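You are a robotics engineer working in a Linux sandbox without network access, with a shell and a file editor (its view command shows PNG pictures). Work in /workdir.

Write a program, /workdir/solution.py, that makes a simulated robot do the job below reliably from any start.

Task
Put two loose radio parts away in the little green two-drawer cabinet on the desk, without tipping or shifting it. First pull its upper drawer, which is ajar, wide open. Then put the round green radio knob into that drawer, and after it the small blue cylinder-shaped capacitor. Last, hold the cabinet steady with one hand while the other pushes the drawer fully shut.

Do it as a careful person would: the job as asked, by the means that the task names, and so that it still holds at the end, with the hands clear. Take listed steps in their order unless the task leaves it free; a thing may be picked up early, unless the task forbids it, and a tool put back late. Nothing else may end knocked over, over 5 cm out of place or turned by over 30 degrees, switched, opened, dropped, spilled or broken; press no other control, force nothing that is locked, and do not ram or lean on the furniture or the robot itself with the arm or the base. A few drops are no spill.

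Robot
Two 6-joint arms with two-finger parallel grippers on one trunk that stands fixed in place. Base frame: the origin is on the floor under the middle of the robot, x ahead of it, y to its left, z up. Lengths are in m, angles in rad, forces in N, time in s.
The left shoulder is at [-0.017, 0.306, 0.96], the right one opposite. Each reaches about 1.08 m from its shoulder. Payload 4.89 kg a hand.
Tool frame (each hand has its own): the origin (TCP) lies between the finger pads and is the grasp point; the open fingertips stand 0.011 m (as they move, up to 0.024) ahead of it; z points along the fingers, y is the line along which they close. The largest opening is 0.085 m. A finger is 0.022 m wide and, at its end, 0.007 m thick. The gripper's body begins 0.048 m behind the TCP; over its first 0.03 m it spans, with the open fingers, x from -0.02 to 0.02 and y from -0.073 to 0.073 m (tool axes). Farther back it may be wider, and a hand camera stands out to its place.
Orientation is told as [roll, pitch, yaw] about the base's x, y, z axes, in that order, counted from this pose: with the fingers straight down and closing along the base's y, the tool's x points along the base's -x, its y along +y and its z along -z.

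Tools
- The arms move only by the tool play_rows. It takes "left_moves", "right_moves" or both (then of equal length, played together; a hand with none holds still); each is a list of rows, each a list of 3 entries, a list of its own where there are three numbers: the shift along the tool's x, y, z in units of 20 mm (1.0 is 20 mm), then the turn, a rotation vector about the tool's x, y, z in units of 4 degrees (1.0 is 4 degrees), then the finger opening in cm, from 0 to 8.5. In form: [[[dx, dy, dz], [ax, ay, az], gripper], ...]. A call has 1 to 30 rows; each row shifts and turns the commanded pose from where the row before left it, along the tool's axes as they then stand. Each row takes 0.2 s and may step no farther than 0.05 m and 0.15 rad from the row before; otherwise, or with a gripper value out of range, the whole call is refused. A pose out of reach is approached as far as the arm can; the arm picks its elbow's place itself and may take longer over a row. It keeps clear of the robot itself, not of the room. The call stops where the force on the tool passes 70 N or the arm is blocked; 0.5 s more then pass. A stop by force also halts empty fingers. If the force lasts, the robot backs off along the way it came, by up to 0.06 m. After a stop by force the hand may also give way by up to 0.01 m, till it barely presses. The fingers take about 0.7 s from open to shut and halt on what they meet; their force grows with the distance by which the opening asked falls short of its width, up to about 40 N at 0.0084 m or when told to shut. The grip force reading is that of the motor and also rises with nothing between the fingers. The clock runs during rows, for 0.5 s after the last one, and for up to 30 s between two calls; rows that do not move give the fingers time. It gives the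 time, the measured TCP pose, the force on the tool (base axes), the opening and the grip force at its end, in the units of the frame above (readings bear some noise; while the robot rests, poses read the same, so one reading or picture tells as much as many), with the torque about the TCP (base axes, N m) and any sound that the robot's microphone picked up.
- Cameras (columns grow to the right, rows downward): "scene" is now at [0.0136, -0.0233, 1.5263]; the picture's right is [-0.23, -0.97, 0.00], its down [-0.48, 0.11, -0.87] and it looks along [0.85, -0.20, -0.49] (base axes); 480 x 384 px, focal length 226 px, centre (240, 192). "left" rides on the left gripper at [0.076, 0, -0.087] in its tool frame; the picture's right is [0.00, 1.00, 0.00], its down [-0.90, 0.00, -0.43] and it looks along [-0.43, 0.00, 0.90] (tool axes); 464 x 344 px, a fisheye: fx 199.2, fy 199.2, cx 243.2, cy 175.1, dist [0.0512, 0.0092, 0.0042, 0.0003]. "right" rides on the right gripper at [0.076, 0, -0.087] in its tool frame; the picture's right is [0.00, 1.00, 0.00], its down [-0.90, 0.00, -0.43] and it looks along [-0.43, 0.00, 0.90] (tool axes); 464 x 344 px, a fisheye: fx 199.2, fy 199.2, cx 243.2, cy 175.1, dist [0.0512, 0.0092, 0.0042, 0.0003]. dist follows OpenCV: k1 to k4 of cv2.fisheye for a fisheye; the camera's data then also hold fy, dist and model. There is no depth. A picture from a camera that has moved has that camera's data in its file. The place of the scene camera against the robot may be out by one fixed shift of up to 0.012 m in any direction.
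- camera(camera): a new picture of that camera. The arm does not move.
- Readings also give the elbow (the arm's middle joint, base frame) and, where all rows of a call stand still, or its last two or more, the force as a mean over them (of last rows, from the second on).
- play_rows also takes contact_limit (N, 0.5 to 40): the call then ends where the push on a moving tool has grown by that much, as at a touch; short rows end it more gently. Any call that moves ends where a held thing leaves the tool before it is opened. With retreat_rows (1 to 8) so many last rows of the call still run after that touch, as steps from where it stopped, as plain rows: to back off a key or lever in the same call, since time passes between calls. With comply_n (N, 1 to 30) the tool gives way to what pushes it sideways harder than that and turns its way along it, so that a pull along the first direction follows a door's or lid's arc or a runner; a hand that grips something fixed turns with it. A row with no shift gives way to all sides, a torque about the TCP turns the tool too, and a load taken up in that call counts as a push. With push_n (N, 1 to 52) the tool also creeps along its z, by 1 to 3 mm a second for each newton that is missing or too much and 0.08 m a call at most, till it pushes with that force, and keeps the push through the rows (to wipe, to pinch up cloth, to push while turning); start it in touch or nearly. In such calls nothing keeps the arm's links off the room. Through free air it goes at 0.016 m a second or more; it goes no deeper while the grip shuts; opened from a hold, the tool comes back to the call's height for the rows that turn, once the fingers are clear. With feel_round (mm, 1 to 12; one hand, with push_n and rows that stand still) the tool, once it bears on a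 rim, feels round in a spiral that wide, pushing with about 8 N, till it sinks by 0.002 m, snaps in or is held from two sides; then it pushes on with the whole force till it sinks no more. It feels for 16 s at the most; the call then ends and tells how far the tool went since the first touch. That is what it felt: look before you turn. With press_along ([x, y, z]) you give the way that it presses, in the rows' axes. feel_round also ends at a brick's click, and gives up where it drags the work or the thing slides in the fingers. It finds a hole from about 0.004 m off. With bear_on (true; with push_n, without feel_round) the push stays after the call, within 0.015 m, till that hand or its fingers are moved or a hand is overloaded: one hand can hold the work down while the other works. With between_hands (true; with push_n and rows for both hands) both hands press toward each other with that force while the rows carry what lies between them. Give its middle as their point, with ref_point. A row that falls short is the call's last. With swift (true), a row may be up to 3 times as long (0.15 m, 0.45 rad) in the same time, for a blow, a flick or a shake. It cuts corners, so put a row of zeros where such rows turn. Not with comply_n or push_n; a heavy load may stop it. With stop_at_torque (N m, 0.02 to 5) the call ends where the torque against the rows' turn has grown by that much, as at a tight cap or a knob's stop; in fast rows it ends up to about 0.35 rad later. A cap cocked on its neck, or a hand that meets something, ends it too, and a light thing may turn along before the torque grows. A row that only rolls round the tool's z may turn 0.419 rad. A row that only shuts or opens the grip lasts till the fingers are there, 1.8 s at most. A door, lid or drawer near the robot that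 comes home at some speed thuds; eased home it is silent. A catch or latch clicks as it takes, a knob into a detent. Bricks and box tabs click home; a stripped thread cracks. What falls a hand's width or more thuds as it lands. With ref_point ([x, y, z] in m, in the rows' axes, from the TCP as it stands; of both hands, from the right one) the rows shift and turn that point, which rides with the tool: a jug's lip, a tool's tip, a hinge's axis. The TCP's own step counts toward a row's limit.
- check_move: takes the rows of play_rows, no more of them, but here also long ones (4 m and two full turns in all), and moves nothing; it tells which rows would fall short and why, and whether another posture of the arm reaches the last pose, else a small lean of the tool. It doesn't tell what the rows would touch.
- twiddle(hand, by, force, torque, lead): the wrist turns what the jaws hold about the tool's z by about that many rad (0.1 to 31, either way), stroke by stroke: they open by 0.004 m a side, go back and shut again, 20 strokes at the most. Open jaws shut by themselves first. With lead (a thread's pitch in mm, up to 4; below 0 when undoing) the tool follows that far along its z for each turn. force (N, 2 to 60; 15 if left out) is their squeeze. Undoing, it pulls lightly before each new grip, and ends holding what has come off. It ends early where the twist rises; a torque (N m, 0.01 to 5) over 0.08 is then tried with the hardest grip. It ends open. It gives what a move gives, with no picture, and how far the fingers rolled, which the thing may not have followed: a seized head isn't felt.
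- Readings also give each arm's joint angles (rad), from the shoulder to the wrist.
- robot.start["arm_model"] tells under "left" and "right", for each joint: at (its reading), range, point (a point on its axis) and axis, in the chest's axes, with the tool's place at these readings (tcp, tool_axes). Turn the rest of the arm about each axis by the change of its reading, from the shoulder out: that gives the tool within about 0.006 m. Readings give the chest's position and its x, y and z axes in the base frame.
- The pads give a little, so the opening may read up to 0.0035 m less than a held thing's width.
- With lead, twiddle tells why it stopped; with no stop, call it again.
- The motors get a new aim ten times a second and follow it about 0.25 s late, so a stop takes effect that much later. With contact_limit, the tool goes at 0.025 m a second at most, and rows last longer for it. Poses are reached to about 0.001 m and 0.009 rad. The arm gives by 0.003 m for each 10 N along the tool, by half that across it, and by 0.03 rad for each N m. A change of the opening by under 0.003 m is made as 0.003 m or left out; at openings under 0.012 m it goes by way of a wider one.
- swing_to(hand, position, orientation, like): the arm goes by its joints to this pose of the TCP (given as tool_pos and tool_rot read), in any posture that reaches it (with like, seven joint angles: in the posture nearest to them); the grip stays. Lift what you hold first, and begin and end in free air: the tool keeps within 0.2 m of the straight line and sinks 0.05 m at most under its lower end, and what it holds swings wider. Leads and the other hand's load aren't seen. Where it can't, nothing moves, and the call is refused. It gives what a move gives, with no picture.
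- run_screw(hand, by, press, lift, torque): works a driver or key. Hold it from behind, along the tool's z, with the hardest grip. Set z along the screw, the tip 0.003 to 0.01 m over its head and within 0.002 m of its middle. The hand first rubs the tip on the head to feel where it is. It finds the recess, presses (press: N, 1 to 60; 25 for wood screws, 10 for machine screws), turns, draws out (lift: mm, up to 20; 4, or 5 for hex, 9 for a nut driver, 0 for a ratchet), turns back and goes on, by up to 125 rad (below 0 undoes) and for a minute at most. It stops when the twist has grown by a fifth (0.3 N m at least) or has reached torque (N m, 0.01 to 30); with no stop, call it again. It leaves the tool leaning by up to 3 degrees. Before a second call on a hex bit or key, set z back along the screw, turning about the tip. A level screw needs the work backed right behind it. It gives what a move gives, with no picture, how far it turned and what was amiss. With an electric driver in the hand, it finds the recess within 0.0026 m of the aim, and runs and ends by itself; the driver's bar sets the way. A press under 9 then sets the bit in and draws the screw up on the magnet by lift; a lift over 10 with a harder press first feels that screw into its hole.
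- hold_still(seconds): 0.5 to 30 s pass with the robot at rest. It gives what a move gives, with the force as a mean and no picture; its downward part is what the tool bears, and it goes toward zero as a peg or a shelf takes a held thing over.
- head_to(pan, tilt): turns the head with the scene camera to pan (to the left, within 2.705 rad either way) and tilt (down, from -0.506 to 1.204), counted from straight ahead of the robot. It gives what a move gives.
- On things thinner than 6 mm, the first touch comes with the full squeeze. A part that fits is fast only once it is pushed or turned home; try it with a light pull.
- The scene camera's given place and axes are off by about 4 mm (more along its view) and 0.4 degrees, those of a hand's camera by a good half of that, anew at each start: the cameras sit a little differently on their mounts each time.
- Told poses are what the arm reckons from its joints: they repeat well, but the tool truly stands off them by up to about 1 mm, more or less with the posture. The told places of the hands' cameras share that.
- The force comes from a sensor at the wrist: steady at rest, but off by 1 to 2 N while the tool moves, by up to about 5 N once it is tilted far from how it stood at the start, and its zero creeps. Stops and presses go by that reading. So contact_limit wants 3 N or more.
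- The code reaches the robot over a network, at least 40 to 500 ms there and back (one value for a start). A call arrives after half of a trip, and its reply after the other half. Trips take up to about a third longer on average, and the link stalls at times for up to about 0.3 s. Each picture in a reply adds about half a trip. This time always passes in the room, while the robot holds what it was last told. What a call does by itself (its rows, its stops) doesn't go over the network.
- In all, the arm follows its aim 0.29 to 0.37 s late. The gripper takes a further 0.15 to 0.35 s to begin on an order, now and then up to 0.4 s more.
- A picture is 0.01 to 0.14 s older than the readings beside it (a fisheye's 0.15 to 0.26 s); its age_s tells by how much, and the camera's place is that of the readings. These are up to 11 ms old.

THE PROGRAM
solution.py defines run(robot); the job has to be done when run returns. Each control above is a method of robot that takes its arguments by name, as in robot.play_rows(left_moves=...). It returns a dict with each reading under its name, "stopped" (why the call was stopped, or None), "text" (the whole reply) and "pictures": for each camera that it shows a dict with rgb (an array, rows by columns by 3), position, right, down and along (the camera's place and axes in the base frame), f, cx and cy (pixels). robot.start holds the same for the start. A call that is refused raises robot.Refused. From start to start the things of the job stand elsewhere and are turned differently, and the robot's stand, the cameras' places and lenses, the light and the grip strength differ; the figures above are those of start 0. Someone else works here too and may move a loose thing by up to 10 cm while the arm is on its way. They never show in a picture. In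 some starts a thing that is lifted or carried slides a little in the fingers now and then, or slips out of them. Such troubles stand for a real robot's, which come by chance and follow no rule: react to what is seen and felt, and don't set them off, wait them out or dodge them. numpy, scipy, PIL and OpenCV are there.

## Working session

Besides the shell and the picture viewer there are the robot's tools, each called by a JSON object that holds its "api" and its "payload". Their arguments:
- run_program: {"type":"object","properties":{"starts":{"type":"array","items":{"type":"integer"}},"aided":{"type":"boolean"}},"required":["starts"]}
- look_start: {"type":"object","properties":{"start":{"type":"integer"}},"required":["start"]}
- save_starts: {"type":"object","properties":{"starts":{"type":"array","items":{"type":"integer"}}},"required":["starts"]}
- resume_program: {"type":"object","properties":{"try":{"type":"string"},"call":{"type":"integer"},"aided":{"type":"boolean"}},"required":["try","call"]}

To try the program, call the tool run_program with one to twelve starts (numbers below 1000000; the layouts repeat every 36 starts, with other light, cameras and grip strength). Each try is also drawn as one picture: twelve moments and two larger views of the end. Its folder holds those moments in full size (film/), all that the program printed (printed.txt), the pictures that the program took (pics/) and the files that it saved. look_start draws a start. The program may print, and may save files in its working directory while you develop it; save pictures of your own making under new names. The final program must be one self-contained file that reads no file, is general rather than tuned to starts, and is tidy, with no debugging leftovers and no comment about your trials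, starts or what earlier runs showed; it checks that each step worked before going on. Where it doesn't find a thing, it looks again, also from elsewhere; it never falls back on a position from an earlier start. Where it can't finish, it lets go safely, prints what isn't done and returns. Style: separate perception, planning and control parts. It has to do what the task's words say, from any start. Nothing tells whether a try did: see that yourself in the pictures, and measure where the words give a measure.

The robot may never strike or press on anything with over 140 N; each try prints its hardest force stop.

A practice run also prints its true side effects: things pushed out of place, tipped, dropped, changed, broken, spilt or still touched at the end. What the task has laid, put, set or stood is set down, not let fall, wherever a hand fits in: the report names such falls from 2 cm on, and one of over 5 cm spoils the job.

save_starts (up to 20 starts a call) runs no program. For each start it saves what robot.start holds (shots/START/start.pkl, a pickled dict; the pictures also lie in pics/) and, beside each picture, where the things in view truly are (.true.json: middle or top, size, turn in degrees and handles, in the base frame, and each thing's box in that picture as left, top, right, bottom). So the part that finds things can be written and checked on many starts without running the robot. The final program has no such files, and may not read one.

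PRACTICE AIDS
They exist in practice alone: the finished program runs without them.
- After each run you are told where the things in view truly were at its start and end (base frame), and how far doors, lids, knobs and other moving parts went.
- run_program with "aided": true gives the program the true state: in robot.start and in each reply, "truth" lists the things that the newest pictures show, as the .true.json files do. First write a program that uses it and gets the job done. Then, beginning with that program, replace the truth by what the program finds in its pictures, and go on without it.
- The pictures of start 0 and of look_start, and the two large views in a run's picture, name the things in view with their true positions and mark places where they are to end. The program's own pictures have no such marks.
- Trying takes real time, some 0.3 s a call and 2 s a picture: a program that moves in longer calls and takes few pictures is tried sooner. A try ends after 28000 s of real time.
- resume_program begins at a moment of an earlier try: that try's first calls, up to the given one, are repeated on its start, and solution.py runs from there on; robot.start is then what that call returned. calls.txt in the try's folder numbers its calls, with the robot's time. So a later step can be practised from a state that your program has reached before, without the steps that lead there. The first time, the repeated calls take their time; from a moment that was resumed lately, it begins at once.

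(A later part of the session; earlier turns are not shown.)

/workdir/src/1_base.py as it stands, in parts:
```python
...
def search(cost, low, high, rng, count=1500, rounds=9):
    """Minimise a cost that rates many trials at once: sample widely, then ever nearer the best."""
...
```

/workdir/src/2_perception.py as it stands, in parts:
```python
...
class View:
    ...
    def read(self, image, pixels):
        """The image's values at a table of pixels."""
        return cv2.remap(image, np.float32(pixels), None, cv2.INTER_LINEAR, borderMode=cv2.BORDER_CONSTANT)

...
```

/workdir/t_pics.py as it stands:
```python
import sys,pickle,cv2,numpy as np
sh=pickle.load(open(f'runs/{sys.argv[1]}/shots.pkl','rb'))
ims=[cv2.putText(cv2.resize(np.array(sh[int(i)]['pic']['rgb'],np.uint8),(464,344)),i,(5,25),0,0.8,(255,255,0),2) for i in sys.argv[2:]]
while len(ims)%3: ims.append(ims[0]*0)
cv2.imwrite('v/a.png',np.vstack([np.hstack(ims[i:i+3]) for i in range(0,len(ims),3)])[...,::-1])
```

```bash
cd /workdir; cat src/3_*.py
```

```text
# ======================================================================================
# Planning
# ======================================================================================

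TRAVEL_HEIGHT = CABINET_TOP + 0.035        # hands go from place to place above the cabinet's top
LEAST_MARGIN = 0.4                         # share of the wanted clearances that a plan must keep
RELEASE = 0.010                            # how far the fingers open to let go
NO_BOXES = np.zeros((0, 2, 3))
ANY_YAW = (-np.pi, np.pi)

# A pose to be checked. The whole hand keeps off the solid boxes; its fingers' ends may meet the touched ones.
Check = namedtuple("Check", "pose solid touched", defaults=(NO_BOXES,))
Plan = namedtuple("Plan", "hand motion choice cost margin")


def columns(choice):
    return np.moveaxis(choice, -1, 0)


def lean(pose):
    return np.arccos(np.clip(-pose.axes[..., 2, 2], -1, 1))


def lowest(pose, opening):
    """Height of the hand's lowest point."""
    hand = gripper(opening)
    return (pose.carry(hand.centres)[..., 2] - hand.radii).min(-1)


def way_out(pose, share):
    """A direction between straight up (share 0) and back along the fingers (share 1)."""
    return unit((1 - share[..., None]) * UP - share[..., None] * pose.axes[..., 2])


def raised(pose, opening, direction=UP):
    """The pose drawn back until the whole hand is at travelling height."""
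    rise = np.maximum(DESK_HEIGHT + TRAVEL_HEIGHT - lowest(pose, opening), 0)
    return pose.moved(direction * (rise / direction[..., 2])[..., None])


def between(a, b, share):
    return a.moved((b.point - a.point) * share)


def blindness(pose, points, boxes=NO_BOXES, frame=None):
    """How badly the hand's camera sees the points (0 is well): they may be too far off its gaze, or behind boxes."""
    eye = pose.carry(EYE[None])
    off = np.arccos(np.clip(dot(unit(points - eye), pose.turn(GAZE)[..., None, :]), -1, 1))
    blind = ramp(off, 0.55, 1.1).mean(-1)
    if len(boxes):
        sight = points + (eye - points) * np.linspace(0.1, 0.9, 14)[:, None]
        blind = blind + ramp(box_distance(frame.to_local(sight), boxes).min(-1), 0.02, -0.02) * 3
    return blind


def self_hiding(pose, point, opening):
    """How much (0 to 1) the hand's own fingers hide a part at this point from its camera."""
    hand = gripper(opening)
    ray = unit(((point - pose.point)[..., None, :] @ pose.axes)[..., 0, :] - EYE)
    centres, radii = hand.centres[hand.side != 0] - EYE, hand.radii[hand.side != 0]
    return ramp((np.sqrt(np.abs(dot(centres, centres) - (ray @ centres.T) ** 2)) - radii).min(-1), 0.014, -0.004)


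def touch_front(axes, balls, across, height, way, border=0.0):
    """Put these balls (centres about the tool's point, radii) at a place on the drawer's front, in the cabinet's frame.

    They meet the plane x = 0, a border within the front's edges, when going this way (1 or -1) along x.
    """
    centres, radii = balls
    tips = np.take_along_axis(centres, (centres[..., 2] - radii).argmin(-1)[..., None, None], -2)[..., 0, :]
    point = np.stack([np.zeros_like(across), across, height], -1) - tips * [0, 1, 1]
    over = np.hypot(np.maximum(centres[..., 2] + point[..., 2:] - FRONT_TOP + border, 0),
                    np.maximum(np.abs(centres[..., 1] + point[..., 1:2]) - FRONT_HALF + border, 0))
    ahead = np.where(over < radii, way * centres[..., 0] + np.sqrt(np.abs(radii ** 2 - over ** 2)), -1)
    return point - way * ahead.max(-1)[..., None] * [1, 0, 0]


class Motion:
    """A family of hand paths, one for each choice of a few numbers within bounds.

    path gives the key poses; the first and the last are at travelling height. checks gives the poses
    to be tested for clearance, dislike how much a choice is to be avoided otherwise.
    """

    opening, part, held, over, least_margin = FULLY_OPEN, None, None, False, LEAST_MARGIN

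    def touching(self):
        """Which of the hand's balls may meet what is touched."""
        return gripper(self.opening).blade


class Carry(Motion):
    """A hand on its way from place to place, with what it holds."""

    def __init__(self, opening, held):
        self.opening, self.held = opening, held


class Look(Motion):
    """Point the hand's camera at a place.

    Given a spin of the wrist, it looks from straight above. Else it looks at a slant, past the cabinet,
    so that the side of a standing part shows, and from another side than an earlier view.
    """

    bounds = (ANY_YAW, (-0.9, 0.9), (-1.1, 1.1), (0.22, 0.55))

    def __init__(self, target, spin=None, earlier=None):
        self.target, self.spin = target, spin
        self.shunned = unit(target - earlier.origin) if earlier else UP

    def path(self, choice, world):
        yaw, roll, pitch, distance = columns(choice)
        axes = orient(yaw, roll, pitch)
        return [Pose(self.target - distance[..., None] * (axes @ GAZE) - axes @ EYE, axes)]

    def checks(self, path, world):
        return [Check(path[0], world.cabinet.boxes)]

    def dislike(self, choice, path, joints, world):
        slant = np.arccos(np.clip(-path[0].turn(GAZE)[..., 2], -1, 1))
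        cost = 3 * np.abs(choice[..., 3] - 0.28)
        cost += 100 * np.maximum(DESK_HEIGHT + TRAVEL_HEIGHT - lowest(path[0], self.opening), 0)
        if self.spin is not None:
            return cost + slant ** 2 + (joints[..., 5] - self.spin) ** 2
        return (cost + 6 * (slant - 0.45) ** 2 + 0.5 * lean(path[0]) ** 2 + 0.02 * joints[..., 5] ** 2
                + ramp(path[0].turn(GAZE) @ self.shunned, 0.8, 1.0)
                + blindness(path[0], self.target[None], world.cabinet.screens, world.cabinet))


class Touch(Motion):
    """A motion made with the shut fingers, or with one finger of the open hand, which reaches a little farther."""

    OPENINGS = (0.0, 0.06)

    def __init__(self, opening):
        self.opening = opening

    def touching(self):
        hand = gripper(self.opening)
        return hand.blade & ((hand.side > 0) | (self.opening == 0))

    def tip(self, axes):
        """The lowest spot of those fingers, in the tool's frame, when the tool has these axes."""
        hand, tips, down = gripper(self.opening), self.touching(), -axes[..., 2, :]
        lowest_ball = (down @ hand.centres[tips].T + hand.radii[tips]).argmax(-1)
        return hand.centres[tips][lowest_ball] + hand.radii[tips][lowest_ball, None] * down

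    def resting_on(self, place, axes):
        """The pose with that spot at a place."""
        return Pose(place - (axes @ self.tip(axes)[..., None])[..., 0], axes)


class Hold(Touch):
    """Set the fingertips on the cabinet's top, as nearly as can be at a given x."""

    bounds = (ANY_YAW, (-1.5, 1.5), (-1.55, 1.55), (-0.075, 0.075), (-0.055, 0.055), (0, 0.8))

    def __init__(self, opening, aim):
        super().__init__(opening)
        self.aim = aim

    def path(self, choice, world):
        yaw, roll, pitch, x, y, share = columns(choice)
        place = np.stack([x, y, np.full_like(x, CABINET_TOP)], -1)
        touch = world.cabinet.pose(*self.resting_on(place, orient(yaw, roll, pitch)))
        over = touch.moved(0.006 * UP)
        return [raised(over, self.opening, way_out(over, share)), over, touch]

    def checks(self, path, world):
        above, over, touch = path
        boxes = np.r_[world.cabinet.boxes[1:], world.cabinet.slid(TRAVEL).boxes[1:]]
        return [Check(pose, boxes, world.cabinet.body[:1]) for pose in (touch, between(over, above, 0.4), above)]

    def dislike(self, choice, path, joints, world):
        x, y = columns(choice)[3:5]
        inside = np.minimum(HALF_LENGTH - np.abs(x), HALF_WIDTH - np.abs(y))
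        return (0.3 * lean(path[2]) ** 2 + 5 * np.exp(-inside / 0.008) + 2 * np.hypot(x - self.aim, y)
                + 30 * self.opening)


class Pull(Motion):
    """Hook one finger behind the drawer's front and draw it out."""

    opening = 0.045
    bounds = (ANY_YAW, (-0.9, 0.9), (-1.0, 1.0), (-0.035, 0.035), (0.180, 0.188), (0.003, 0.016), (0, 1))

    def path(self, choice, world):
        yaw, roll, pitch, across, height, play, share = columns(choice)
        axes, hand, cabinet = orient(yaw, roll, pitch), gripper(self.opening), world.cabinet
        finger = hand.blade & (hand.side > 0)
        mirror = np.where(axes[..., :1, 1:2] > 0, [1, -1, 1], 1)
        balls = (hand.centres[finger] * mirror) @ np.swapaxes(axes, -1, -2), hand.radii[finger]
        shut = cabinet.pose(touch_front(axes, balls, across, height, 1) + [FRONT_INNER, 0, 0], axes)
        hook = shut.moved((cabinet.slide - play[..., None]) * cabinet.outward)
        pulled = shut.moved((TRAVEL - 0.003) * cabinet.outward)
        free = pulled.moved(-play[..., None] * cabinet.outward)
        up = way_out(hook, share)
        return [raised(hook, self.opening, up), hook, pulled, free, raised(free, self.opening, up)]

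    def checks(self, path, world):
        above, hook, pulled, _, away = path
        ajar, wide = world.cabinet, world.cabinet.slid(TRAVEL - 0.003)
        rest = np.r_[wide.body, wide.walls[:2], wide.handles]
        way_in = [Check(between(hook, above, share), ajar.boxes) for share in (0, 0.15, 0.3, 1)]
        return [*way_in, Check(pulled, rest, wide.front), Check(away, wide.boxes)]

    def dislike(self, choice, path, joints, world):
        yaw, roll, pitch, across, height, _, _ = columns(choice)
        return (np.cos(yaw) ** 2 + roll ** 2 + 0.5 * pitch ** 2 + 8 * np.abs(across)
                + 1.5 * ((height - 0.180) / 0.008) ** 2 + blindness(path[0], world.cabinet.landmarks))


class Push(Touch):
    """Push the drawer's front in, to a given slide."""

    bounds = (ANY_YAW, (-1.3, 1.3), (-1.4, 1.4), (-0.054, 0.054), (0.160, 0.187))

    def __init__(self, opening, slide):
        super().__init__(opening)
        self.slide = slide

    def contact(self, choice, border=0.0):
        """The tool's pose, in the cabinet's frame, with the fingers against the shut drawer."""
        yaw, roll, pitch, across, height = columns(choice)
        axes, hand, tips = orient(yaw, roll, pitch), gripper(self.opening), self.touching()
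        balls = hand.centres[tips] @ np.swapaxes(axes, -1, -2), hand.radii[tips]
        return Pose(touch_front(axes, balls, across, height, -1, border) + [FRONT_OUTER, 0, 0], axes)

    def path(self, choice, world):
        cabinet = world.cabinet
        shut = cabinet.pose(*self.contact(choice))
        before, home, free = (shut.moved(out * cabinet.outward)
                              for out in (cabinet.slide + 0.014, self.slide, self.slide + 0.014))
        return [raised(before, self.opening), before, home, free, raised(free, self.opening)]

    def checks(self, path, world):
        above, before, home, _, away = path
        now, then = world.cabinet, world.cabinet.slid(self.slide)
        return [Check(above, now.boxes), Check(before, now.boxes), Check(between(before, above, 0.4), now.boxes),
                Check(home, then.handles, np.r_[then.front, then.body]),
                Check(home.moved(0.002 * now.outward), then.body), Check(away, then.boxes)]

    def dislike(self, choice, path, joints, world):
        back = np.maximum(path[1].axes[..., 2] @ world.cabinet.outward + 0.2, 0)
        across, height = columns(choice)[3:]
        # How much farther the hand would go, were it to slide off an edge of the front.
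        slip = (self.contact(choice, -0.003).point - self.contact(choice, 0.005).point)[..., 0]
        return (0.3 * lean(path[1]) ** 2 + 2 * back ** 2 + 1200 * across ** 2 + 1000 * slip
                + 20 * np.abs(height - 0.172) + 30 * self.opening + blindness(path[0], world.cabinet.landmarks))


class Drag(Touch):
    """Set a fingertip on a part and draw it nearer. The arm is at full stretch, so this is laid out in its joints."""

    RISES, STAGES, least_margin = (0.016, 0.05, 0.13, TRAVEL_HEIGHT), (0.0, 0.25, 0.5, 0.75, 1.0), 0.15

    def __init__(self, opening, part, arm, over):
        super().__init__(opening)
        self.part, self.arm, self.over = part, arm, over
        self.heading = np.arctan2(*(part.centre - arm.base)[1::-1])
        self.bounds = ((-1.2, 1.2), (0.0, 1.5), ANY_YAW, (0, 0.006), (0, 1), (-0.15, 0.15), (0, 0.9), (-1.0, 1.0))

    def course(self, choice):
        """The first touch, and the pose as a function of the drag's stage (0 to 1) and the height over the part."""
        aside, slant, spin, short, _, *changes = columns(choice)
        axes = Rotation.from_euler("ZYZ", np.stack([self.heading + aside, -slant, spin], -1)).as_matrix() * [-1, 1, -1]
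        top, tip = self.part.top, self.tip(axes)
        touch = self.resting_on(self.part.centre * [1, 1, 0] + top * UP - short[..., None] * level(self.heading), axes)
        joints, change = self.arm.inverse(touch, self.over)[0], np.stack(changes, -1) @ np.eye(6)[[0, 2, 3]]
        return touch, lambda stage, rise: self.arm.hoist(joints + stage * change, tip, top + rise)

    def path(self, choice, world):
        touch, pose = self.course(choice)
        return [*(pose(choice[..., 4:5] * rise / TRAVEL_HEIGHT, rise) for rise in self.RISES[::-1]), touch,
                *(pose(stage, 0) for stage in self.STAGES[1:]), *(pose(1, rise) for rise in self.RISES)]

    def checks(self, path, world):
        return [Check(pose, world.cabinet.boxes) for pose in path]

    def trail(self, path):
        """The places that the part goes through."""
        tips = np.array([pose.carry(self.tip(path[4].axes)[..., None, :])[..., 0, :] for pose in path[4:9]])
        return self.part.centre + tips[1:] - tips[0]

    def dislike(self, choice, path, joints, world):
        trail = self.trail(path)
        room = np.minimum(box_distance(world.desk.to_local(trail), KEEP_OUT),
                          box_distance(world.cabinet.to_local(trail), world.cabinet.body))
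        far, length = (np.linalg.norm(trail[-1] - point, axis=-1) for point in (self.arm.base, self.part.centre))
        return (2000 * np.maximum(self.part.bulk + 0.005 - room, 0).sum(0) + 60 * np.maximum(far - 0.89, 0) + 8 * length
                + 40 * np.maximum(0.09 - room[-1], 0) + 1e5 * choice[..., 3] ** 2 + 40 * self.opening + 3 * self.over
                + blindness(path[2], self.part.centre[None]) + self_hiding(path[2], self.part.centre, self.opening))


class Grasp(Motion):
    """Take a part between the finger pads, closing across its axis. A wider hand may stand off it and sweep it in."""

    OPENINGS = (0.054, 0.082)

    def __init__(self, part, opening):
        self.part, self.opening = part, opening
        play = max(opening / 2 - 0.021, 0)
        self.bounds = (ANY_YAW, (-0.2, 0.2), (-1.3, 1.3), (-0.008, 0.008), (-play, play), (0, 1), (0.05, 0.22))

    def path(self, choice, world):
        yaw, roll, pitch, aside, off, share, back = columns(choice)
        part, axes, tip = self.part, orient(yaw, roll, pitch), fingertip(self.part.kind.grip_width)
        height = part.foot + (0.004 if part.lying else part.kind.tip_height) + 0.012 * np.abs(roll)
        height = height + tip * np.cos(pitch) + 0.011 * np.abs(np.sin(pitch))
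        pads = (tip - 0.011) * axes[..., 2] + aside[..., None] * axes[..., 0] + off[..., None] * axes[..., 1]
        take = Pose((part.centre - pads) * [1, 1, 0] + height[..., None] * UP, axes)
        out = way_out(take, share)
        near, clear = take.moved(0.05 * out), take.moved(back[..., None] * out)
        return [raised(clear, self.opening), clear, near, take]

    def checks(self, path, world):
        above, clear, near, take = path
        poses = [take, between(take, near, 0.5), near, between(near, clear, 0.5),
                 *(between(clear, above, share) for share in (0.3, 0.65, 1))]
        return [Check(pose, world.cabinet.boxes) for pose in poses]

    def dislike(self, choice, path, joints, world):
        roll, pitch, aside, off, share, back = columns(choice)[1:]
        part, take = self.part, path[3]
        askew = 30 * part.lying * (take.axes[..., 1] @ part.axis) ** 2
        sight = [blindness(pose, part.centre[None], world.cabinet.screens, world.cabinet) for pose in path[::2]]
        # Where the first finger meets the part, and how far under its top.
        half, (_, tilt, down) = np.abs(off) + part.kind.grip_width / 2, columns(take.axes[..., 2, :])
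        tip = take.point[..., 2] + np.sign(off) * half * tilt + fingertip(2 * half) * down
        bite = part.top - tip + 0.008 * np.abs(np.sin(pitch))
        return (pitch ** 2 + askew + 10 * np.abs(roll) + 200 * np.abs(aside) + 80 * np.abs(off)
                + 5000 * np.maximum(0.004 - bite, 0) + 0.2 * (1 - share) + 0.5 * back + 0.2 * sight[0] + sight[1])

    def held_part(self, take):
        """The part in the tool's frame, once the fingers have centred it."""
        return Part(self.part.kind, (self.part.centre - take.point) @ take.axes * [1, 0, 1], self.part.axis @ take.axes)


class SetDown(Motion):
    """Lower a held part onto the drawer's floor, or onto the desk near a given place.

    Where room is reserved for another part, it keeps off that room and off the drawer's middle.
    """

    def __init__(self, held, width, place=None, reserved=None):
        self.held, self.width, self.place, self.reserved = held, width, place, reserved
        self.opening = width + RELEASE
        area = ((0.095, 0.18), (-0.035, 0.035)) if place is None else ((-0.005, 0.005), (-0.005, 0.005))
        self.bounds = (ANY_YAW, (-0.6, 0.6), (-1.3, 1.3), *area, (0, 1))

    def path(self, choice, world):
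        yaw, roll, pitch, x, y, share = columns(choice)
        frame, floor = (world.cabinet, TRAY_FLOOR) if self.place is None else (Frame(*self.place[:2], 0.0), 0.0)
        axes = orient(yaw, roll, pitch)
        centre = axes @ self.held.centre
        under = np.minimum(centre[..., 2] - self.held.depth((axes @ self.held.axis)[..., 2]),
                           lowest(Pose(np.zeros_like(centre), axes), self.width))
        down = frame.pose(np.stack([x - centre[..., 0], y - centre[..., 1], floor - under], -1), axes)
        above = raised(down, self.opening, way_out(down, share))
        return [above, down, above]

    def checks(self, path, world):
        cabinet = world.cabinet
        boxes = np.r_[cabinet.body, cabinet.front, cabinet.walls] if self.place is None else cabinet.boxes
        return [Check(between(path[1], path[0], share), boxes) for share in (0, 0.1, 0.2, 0.35, 0.55, 1)]

    def dislike(self, choice, path, joints, world):
        rests = np.array(self.held.kind.rests)
        tilts = np.arcsin(np.clip(path[1].turn(self.held.axis)[..., 2:], -1, 1)) - np.arcsin(rests)
        cost = (2 * tilts ** 2 + 0.8 * (rests != rests[0])).min(-1) + 0.2 * lean(path[1]) ** 2
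        if self.place is not None:
            return cost
        cabinet = world.cabinet
        x, y = columns(choice)[3:5]
        cost += 300 * np.maximum(x - (FRONT_INNER + cabinet.slide - 0.018), 0)
        if self.reserved:
            gap = ball_gap((path[1].carry(self.held.centre[None]), [self.held.bulk]), self.reserved)
            off_middle = np.hypot(x - FRONT_INNER - cabinet.slide / 2, y)
            cost += 100 * np.maximum(0.01 - gap, 0) + 4 * np.exp(-(off_middle / 0.018) ** 2)
        return cost + 0.5 * blindness(path[0], cabinet.landmarks)

    def room(self, down):
        """The balls that the hand and its part take up at the end."""
        hand = gripper(self.opening)
        return down.carry(np.r_[hand.centres, [self.held.centre]]), np.r_[hand.radii, self.held.bulk]


def arm_travel(a, b):
    """Roughly how far the arm's outer parts go between two sets of joints."""
    return np.linalg.norm((a - b) * [0.8, 0.8, 0.5, 0.3, 0.25, 0.1], axis=-1)


def respace(way, count):
    """Evenly spaced sets of joints along a way."""
    done = np.r_[0, np.cumsum(arm_travel(way[1:], way[:-1]))]
    return np.stack([np.interp(np.linspace(0, done[-1], count), done, joint) for joint in way.T], -1)


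def find_way(start, goal, clear, rng):
    """A way through clear sets of joints, or None. Trees of straight legs grow from both ends until they meet."""
    if clear(np.linspace(start, goal, 80)).all():
        return np.array([start, goal])
    trees = [[[start]], [[goal]]]
    for _ in range(8):
        stops = start + rng.uniform(-0.3, 1.3, (240, 6)).clip(0, 1) * (goal - start)
        reach = rng.uniform(0, 1, (240, 1)) ** 2
        stops += reach * rng.normal([0, -0.8, 0.8, 0, 0, 0], [0.4, 0.3, 0.4, 0.6, 0.5, 0.8], (240, 6))
        stops, reached = stops[clear(stops)], []
        for tree in trees:
            ends = np.array([branch[-1] for branch in tree])
            nearest = arm_travel(stops[:, None], ends).argmin(1)
            free = clear(np.linspace(ends[nearest], stops, 30)).all(0)
            reached.append({i: [*tree[nearest[i]], stops[i]] for i in np.flatnonzero(free)})
            tree += reached[-1].values()
        ways = [np.array(branch + reached[1][i][-2::-1]) for i, branch in reached[0].items() if i in reached[1]]
        for way in sorted(ways, key=lambda way: arm_travel(way[1:], way[:-1]).sum())[:5]:
            if clear(respace(way, 200)).all():
                return tighten(respace(way, 90), clear)
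    return None


def tighten(way, clear):
    """Pull a way taut and round its corners, as far as it stays clear."""
    for span in np.repeat([12, 6, 3, 1], 8):
        ends = np.arange(1, span + 1)[:, None]
        padded = np.r_[way[0] - (way[1] - way[0]) * ends[::-1], way, way[-1] + (way[-1] - way[-2]) * ends]
        step = (padded[:-2 * span] + padded[2 * span:] - 2 * way) / 4
        blocked = np.r_[0, np.flatnonzero(~clear(way + step)), len(way) - 1]
        freedom = ramp(np.abs(np.arange(len(way))[:, None] - blocked).min(1), 0, 2 * span)
        way = way + freedom[:, None] * step
    return way


def strain(margins):
    """A cost that rises steeply as a margin (1: as much as wanted) runs out."""
    return 10 * (np.exp(-3 * np.maximum(margins, 0)) - 3 * np.minimum(margins, 0)).sum(-1)


class Planner:
    """Chooses, for a motion, the numbers that keep an arm in reach and clear of everything."""

    def __init__(self, arms, world, rng):
        self.arms, self.world, self.rng = arms, world, rng

    def margins(self, hand, joints, spare, check, motion, other):
        """Each clearance at a pose, as a share of what is wanted. other is the other arm, as balls."""
        arm, world, shape = self.arms[hand], self.world, gripper(motion.opening)
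        _, (links, thick) = arm.forward(joints)
        centres, radii, blade = shape.centres, shape.radii, motion.touching()
        if motion.held:
            centres, radii = join_balls([(centres, radii), (motion.held.centre[None], [motion.held.bulk])])
            blade = np.r_[blade, True]
        balls, rough = check.pose.carry(centres), (check.pose.carry(shape.rough_centres), shape.rough_radii)
        busy = motion.held or motion.part
        parts = [(part.centre[None], [part.bulk]) for kind, part in world.parts.items()
                 if not busy or kind is not busy.kind]

        def gap(frame, boxes, points, sizes):
            return (box_distance(frame.to_local(points), boxes) - sizes).min(-1)

        return np.stack([
            np.where(spare > 0, (joints[..., 2] - 0.02) / 0.17, spare / 0.004),
            arm.room(joints),
            gap(world.desk, KEEP_OUT, links, thick) / 0.03,
            gap(world.desk, KEEP_OUT, balls, radii) / 0.015,
            ((links[..., 2] - thick).min(-1) - DESK_HEIGHT) / 0.03,
            ((balls[..., 2] - radii)[..., ~blade].min(-1) - DESK_HEIGHT) / 0.01,
            gap(world.cabinet, np.r_[check.solid, check.touched], links, thick) / 0.012,
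            np.minimum(gap(world.cabinet, check.solid, balls, radii),
                       gap(world.cabinet, check.touched, balls[..., ~blade, :], radii[~blade])) / 0.005,
            ball_gap((balls, radii), join_balls(parts)) / 0.005 if parts else np.full_like(spare, 9),
            ball_gap(rough, (links[..., :18, :], thick[:18])) / 0.02,
            ball_gap(join_balls([(links, thick), rough]), other) / 0.03], -1)

    def rate(self, hand, motion, choice, other):
        """The cost and the least margin of a choice, or of many."""
        path = motion.path(choice, self.world)
        checks = motion.checks(path, self.world)
        postures = [self.arms[hand].inverse(check.pose, motion.over) for check in checks]
        margins = np.min([self.margins(hand, *posture, check, motion, other)
                          for posture, check in zip(postures, checks)], 0)
        return strain(margins) + motion.dislike(choice, path, postures[0][0], self.world), margins.min(-1)

    def plan(self, hand, motion, other):
        """The best plan found; where room is tight the search goes on for longer."""
        plans = []
        for count, rounds in ((800, 14), (2000, 20), (2000, 20)):
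            choice, _ = search(lambda trials: self.rate(hand, motion, trials, other)[0], *np.transpose(motion.bounds),
                               self.rng, count, rounds)
            plans.append(Plan(hand, motion, choice, *self.rate(hand, motion, choice, other)))
            best = min(plans, key=lambda plan: plan.cost)
            if not -1.5 < best.margin < 0.8:
                break
        return best

    def adapt(self, plan, other):
        """The plan changed a little, to suit a newer finding."""
        (low, high), (hand, motion, choice) = np.transpose(plan.motion.bounds), plan[:3]
        low, high = np.clip(choice + np.outer([-0.02, 0.02], high - low), low, high)
        choice, _ = search(lambda trials: self.rate(hand, motion, trials, other)[0], low, high, self.rng, 400, 8)
        return Plan(hand, motion, choice, *self.rate(hand, motion, choice, other))

    def swept(self, plan):
        """The room that an arm takes up during a plan, as balls."""
        arm, path = self.arms[plan.hand], plan.motion.path(plan.choice, self.world)
        poses = path + [between(a, b, 0.5) for a, b in zip(path, path[1:])]
        centres, radii = join_balls([arm.balls(arm.inverse(pose)[0], plan.motion.opening, rough=True)
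                                     for pose in poses])
        _, kept = np.unique(np.round(np.c_[centres / 0.025, radii / 0.01]), axis=0, return_index=True)
        return centres[kept], radii[kept]

    def plan_any(self, hand, motions, other):
        """The best plan among several motions; later ones are tried only while the earlier ones come out poorly."""
        plans = []
        for motion in motions:
            if all(plan.cost > 4 for plan in plans):
                plans.append(self.plan(hand, motion, other))
        return min(plans, key=lambda plan: plan.cost)

    def plan_pair(self, works, aim):
        """Plans (hold, work): one hand holds the cabinet near x = aim, the other does one of these motions. Or None."""
        nobody = np.full((1, 3), 9.0), np.zeros(1)
        holds, pairs = [Hold(opening, aim) for opening in Touch.OPENINGS], []
        alone = [(self.plan_any(OTHER[hand], holds, nobody), self.plan_any(hand, works, nobody)) for hand in HANDS]
        for plans in sorted(alone, key=lambda plans: sum(plan.cost for plan in plans)):
            for first, second in (plans, plans[::-1]):
                if min(first.margin, second.margin) < LEAST_MARGIN or any(
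                        a.cost + b.cost < first.cost + second.cost + 0.7 for a, b in pairs):
                    continue
                for _ in range(2):
                    first, second = self.plan(second.hand, second.motion, self.swept(first)), first
                if min(first.margin, second.margin) >= LEAST_MARGIN:
                    pairs.append((first, second) if first.motion in holds else (second, first))
        return min(pairs, key=lambda pair: pair[0].cost + pair[1].cost, default=None)

    def route(self, hand, start, goal, motion, other):
        """Poses that lead from one set of joints to another above the cabinet's top, or None."""
        arm, boxes = self.arms[hand], self.world.cabinet.boxes

        def margins(joints):
            pose, _ = arm.forward(joints)
            height = (lowest(pose, motion.opening) - DESK_HEIGHT - CABINET_TOP) / 0.025
            found = self.margins(hand, joints, np.ones_like(height), Check(pose, boxes), motion, other)
            return np.concatenate([found, height[..., None]], -1)

        for ample, slack in ((1.4, 0.1), (0.9, 0.25)):
            wanted = np.minimum(margins(np.array([start, goal])).min(0), ample) - slack
            way = find_way(start, goal, lambda joints: (margins(joints) >= wanted).all(-1), self.rng)
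            if way is not None:
                return [Pose(*pose) for pose in zip(*arm.forward(respace(way, 400))[0])]
        return None
```

```bash
cd /workdir; python t_pics.py 034_start73 11 12 13 2>&1 | tail -3
```

```text
(no output)
```

View /workdir/v/a.png

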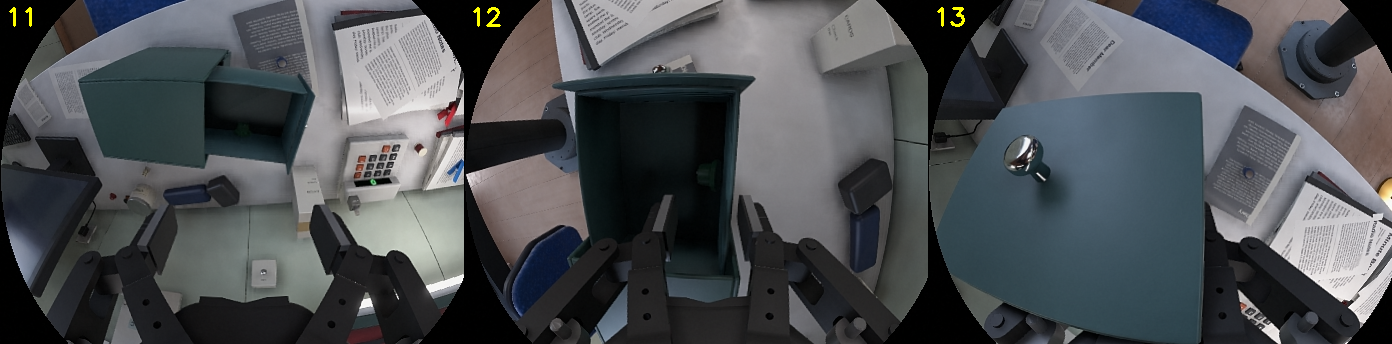

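```bash
cd /workdir; cat > t_load.py <<'E'
import re,glob,numpy as np
out=[]
for f in sorted(glob.glob('runs/0[23]*/log.txt')):
    L=open(f).read().split('\n')
    for i,l in enumerate(L):
        if 'adapt' in l and 'Grasp' in l:
            rows=[]
            for m in L[i+1:i+12]:
                if ' rows ' in m:
                    F=re.search(r' F \[([^]]*)\]',m); w=re.search(r' w ([\d.]+)',m)
                    rows.append((float(F.group(1).split(',')[2]),float(w.group(1)),'{}' in m))
                elif '!!' in m or '>>' in m: break
            k=next((j for j,r in enumerate(rows) if r[1]<0.035),None)
            if k and k+1<len(rows): out.append((rows[0][0]-rows[k+1][0],rows[0][0]-rows[k][0],f.split('/')[1]))
out.sort()
print(len(out)); 
for o in out[:5]+out[-8:]: print(np.round(o[:2],1),o[2])
print(np.percentile([o[1] for o in out],[0,5,50,95,100]))
E
python t_load.py; grep -n -A12 "def in_drawer" src/2_*.py; grep -n "in_drawer\|falls" src/*.py
```

```text
71
[-0.8 -0.7] 030_start28
[-0.3 -0.1] 030_start35
[-0.1 -0.3] 028_start31
[0.  0.1] 028_start26
[ 0.  -0.3] 028_start22
[1.  0.1] 033_start57
[1.  0.7] 034_start73
[1.1 0.1] 029_start4
[1.1 0.1] 033_start57
[1.2 0.7] 029_start16
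[1.8 0.3] 029_start4
[1.9 0.9] 029_start0
[ 8.5 -0. ] 034_start73
[-1.18  -0.755 -0.09   0.71   0.98 ]
489:    def in_drawer(self, kind):
490-        return kind in self.parts and self.cabinet.holds(self.parts[kind].centre)
491-
492-    def forget(self, kind):
493-        self.parts.pop(kind, None)
494-        self.trust.pop(kind, None)
495-
496-    def lose(self, kind):
497-        """Forget where a part is; every place has to be looked at anew."""
498-        self.forget(kind)
499-        self.unseen[kind][:] = True
500-
501-    def unseen_places(self, kind):
src/2_perception.py:329:    on_top, in_drawer, on_desk = at(CABINET_TOP), at(TRAY_FLOOR), at(0.0)
src/2_perception.py:332:               (in_drawer, cabinet.holds(in_drawer)),
src/2_perception.py:489:    def in_drawer(self, kind):
src/5_job.py:32:        self.drawer_unchecked, self.falls = False, []
src/5_job.py:228:        openings = [2 * part.radius + 0.012] if self.world.in_drawer(kind) else Grasp.OPENINGS
src/5_job.py:283:            drag = drags_left and not plans and not self.world.in_drawer(kind) and self.plan_drag(kind, slide)
src/5_job.py:369:            if world.in_drawer(kind):  # it has fallen in; if a hand fits, try once to set it down properly
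src/5_job.py:370:                self.falls.append(kind)
src/5_job.py:371:                if not plans or self.falls.count(kind) > 1:
src/5_job.py:387:        if not world.in_drawer(kind):
src/5_job.py:433:    for kind in set(job.falls):
```

```bash
cd /workdir; cat ed.py; grep -n "in_drawer\|falls\|heavy" src/5_job.py; grep -c "FORCED" solution.py
```

```text
def sub(f,a,b):
    import glob
    f=glob.glob(f'/workdir/src/{f}*.py')[0]
    s=open(f).read(); assert s.count(a)==1,(f,a,s.count(a)); open(f,'w').write(s.replace(a,b))
def between(f,a,b,new):
    import glob
    f=glob.glob(f'/workdir/src/{f}*.py')[0]
    s=open(f).read(); assert s.count(a)==1,(f,a,s.count(a)); i=s.index(a); j=s.index(b,i+len(a)) if b else len(s); open(f,'w').write(s[:i]+new+s[j:])
32:        self.drawer_unchecked, self.falls = False, []
228:        openings = [2 * part.radius + 0.012] if self.world.in_drawer(kind) else Grasp.OPENINGS
283:            drag = drags_left and not plans and not self.world.in_drawer(kind) and self.plan_drag(kind, slide)
369:            if world.in_drawer(kind):  # it has fallen in; if a hand fits, try once to set it down properly
370:                self.falls.append(kind)
371:                if not plans or self.falls.count(kind) > 1:
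387:        if not world.in_drawer(kind):
433:    for kind in set(job.falls):
1
```

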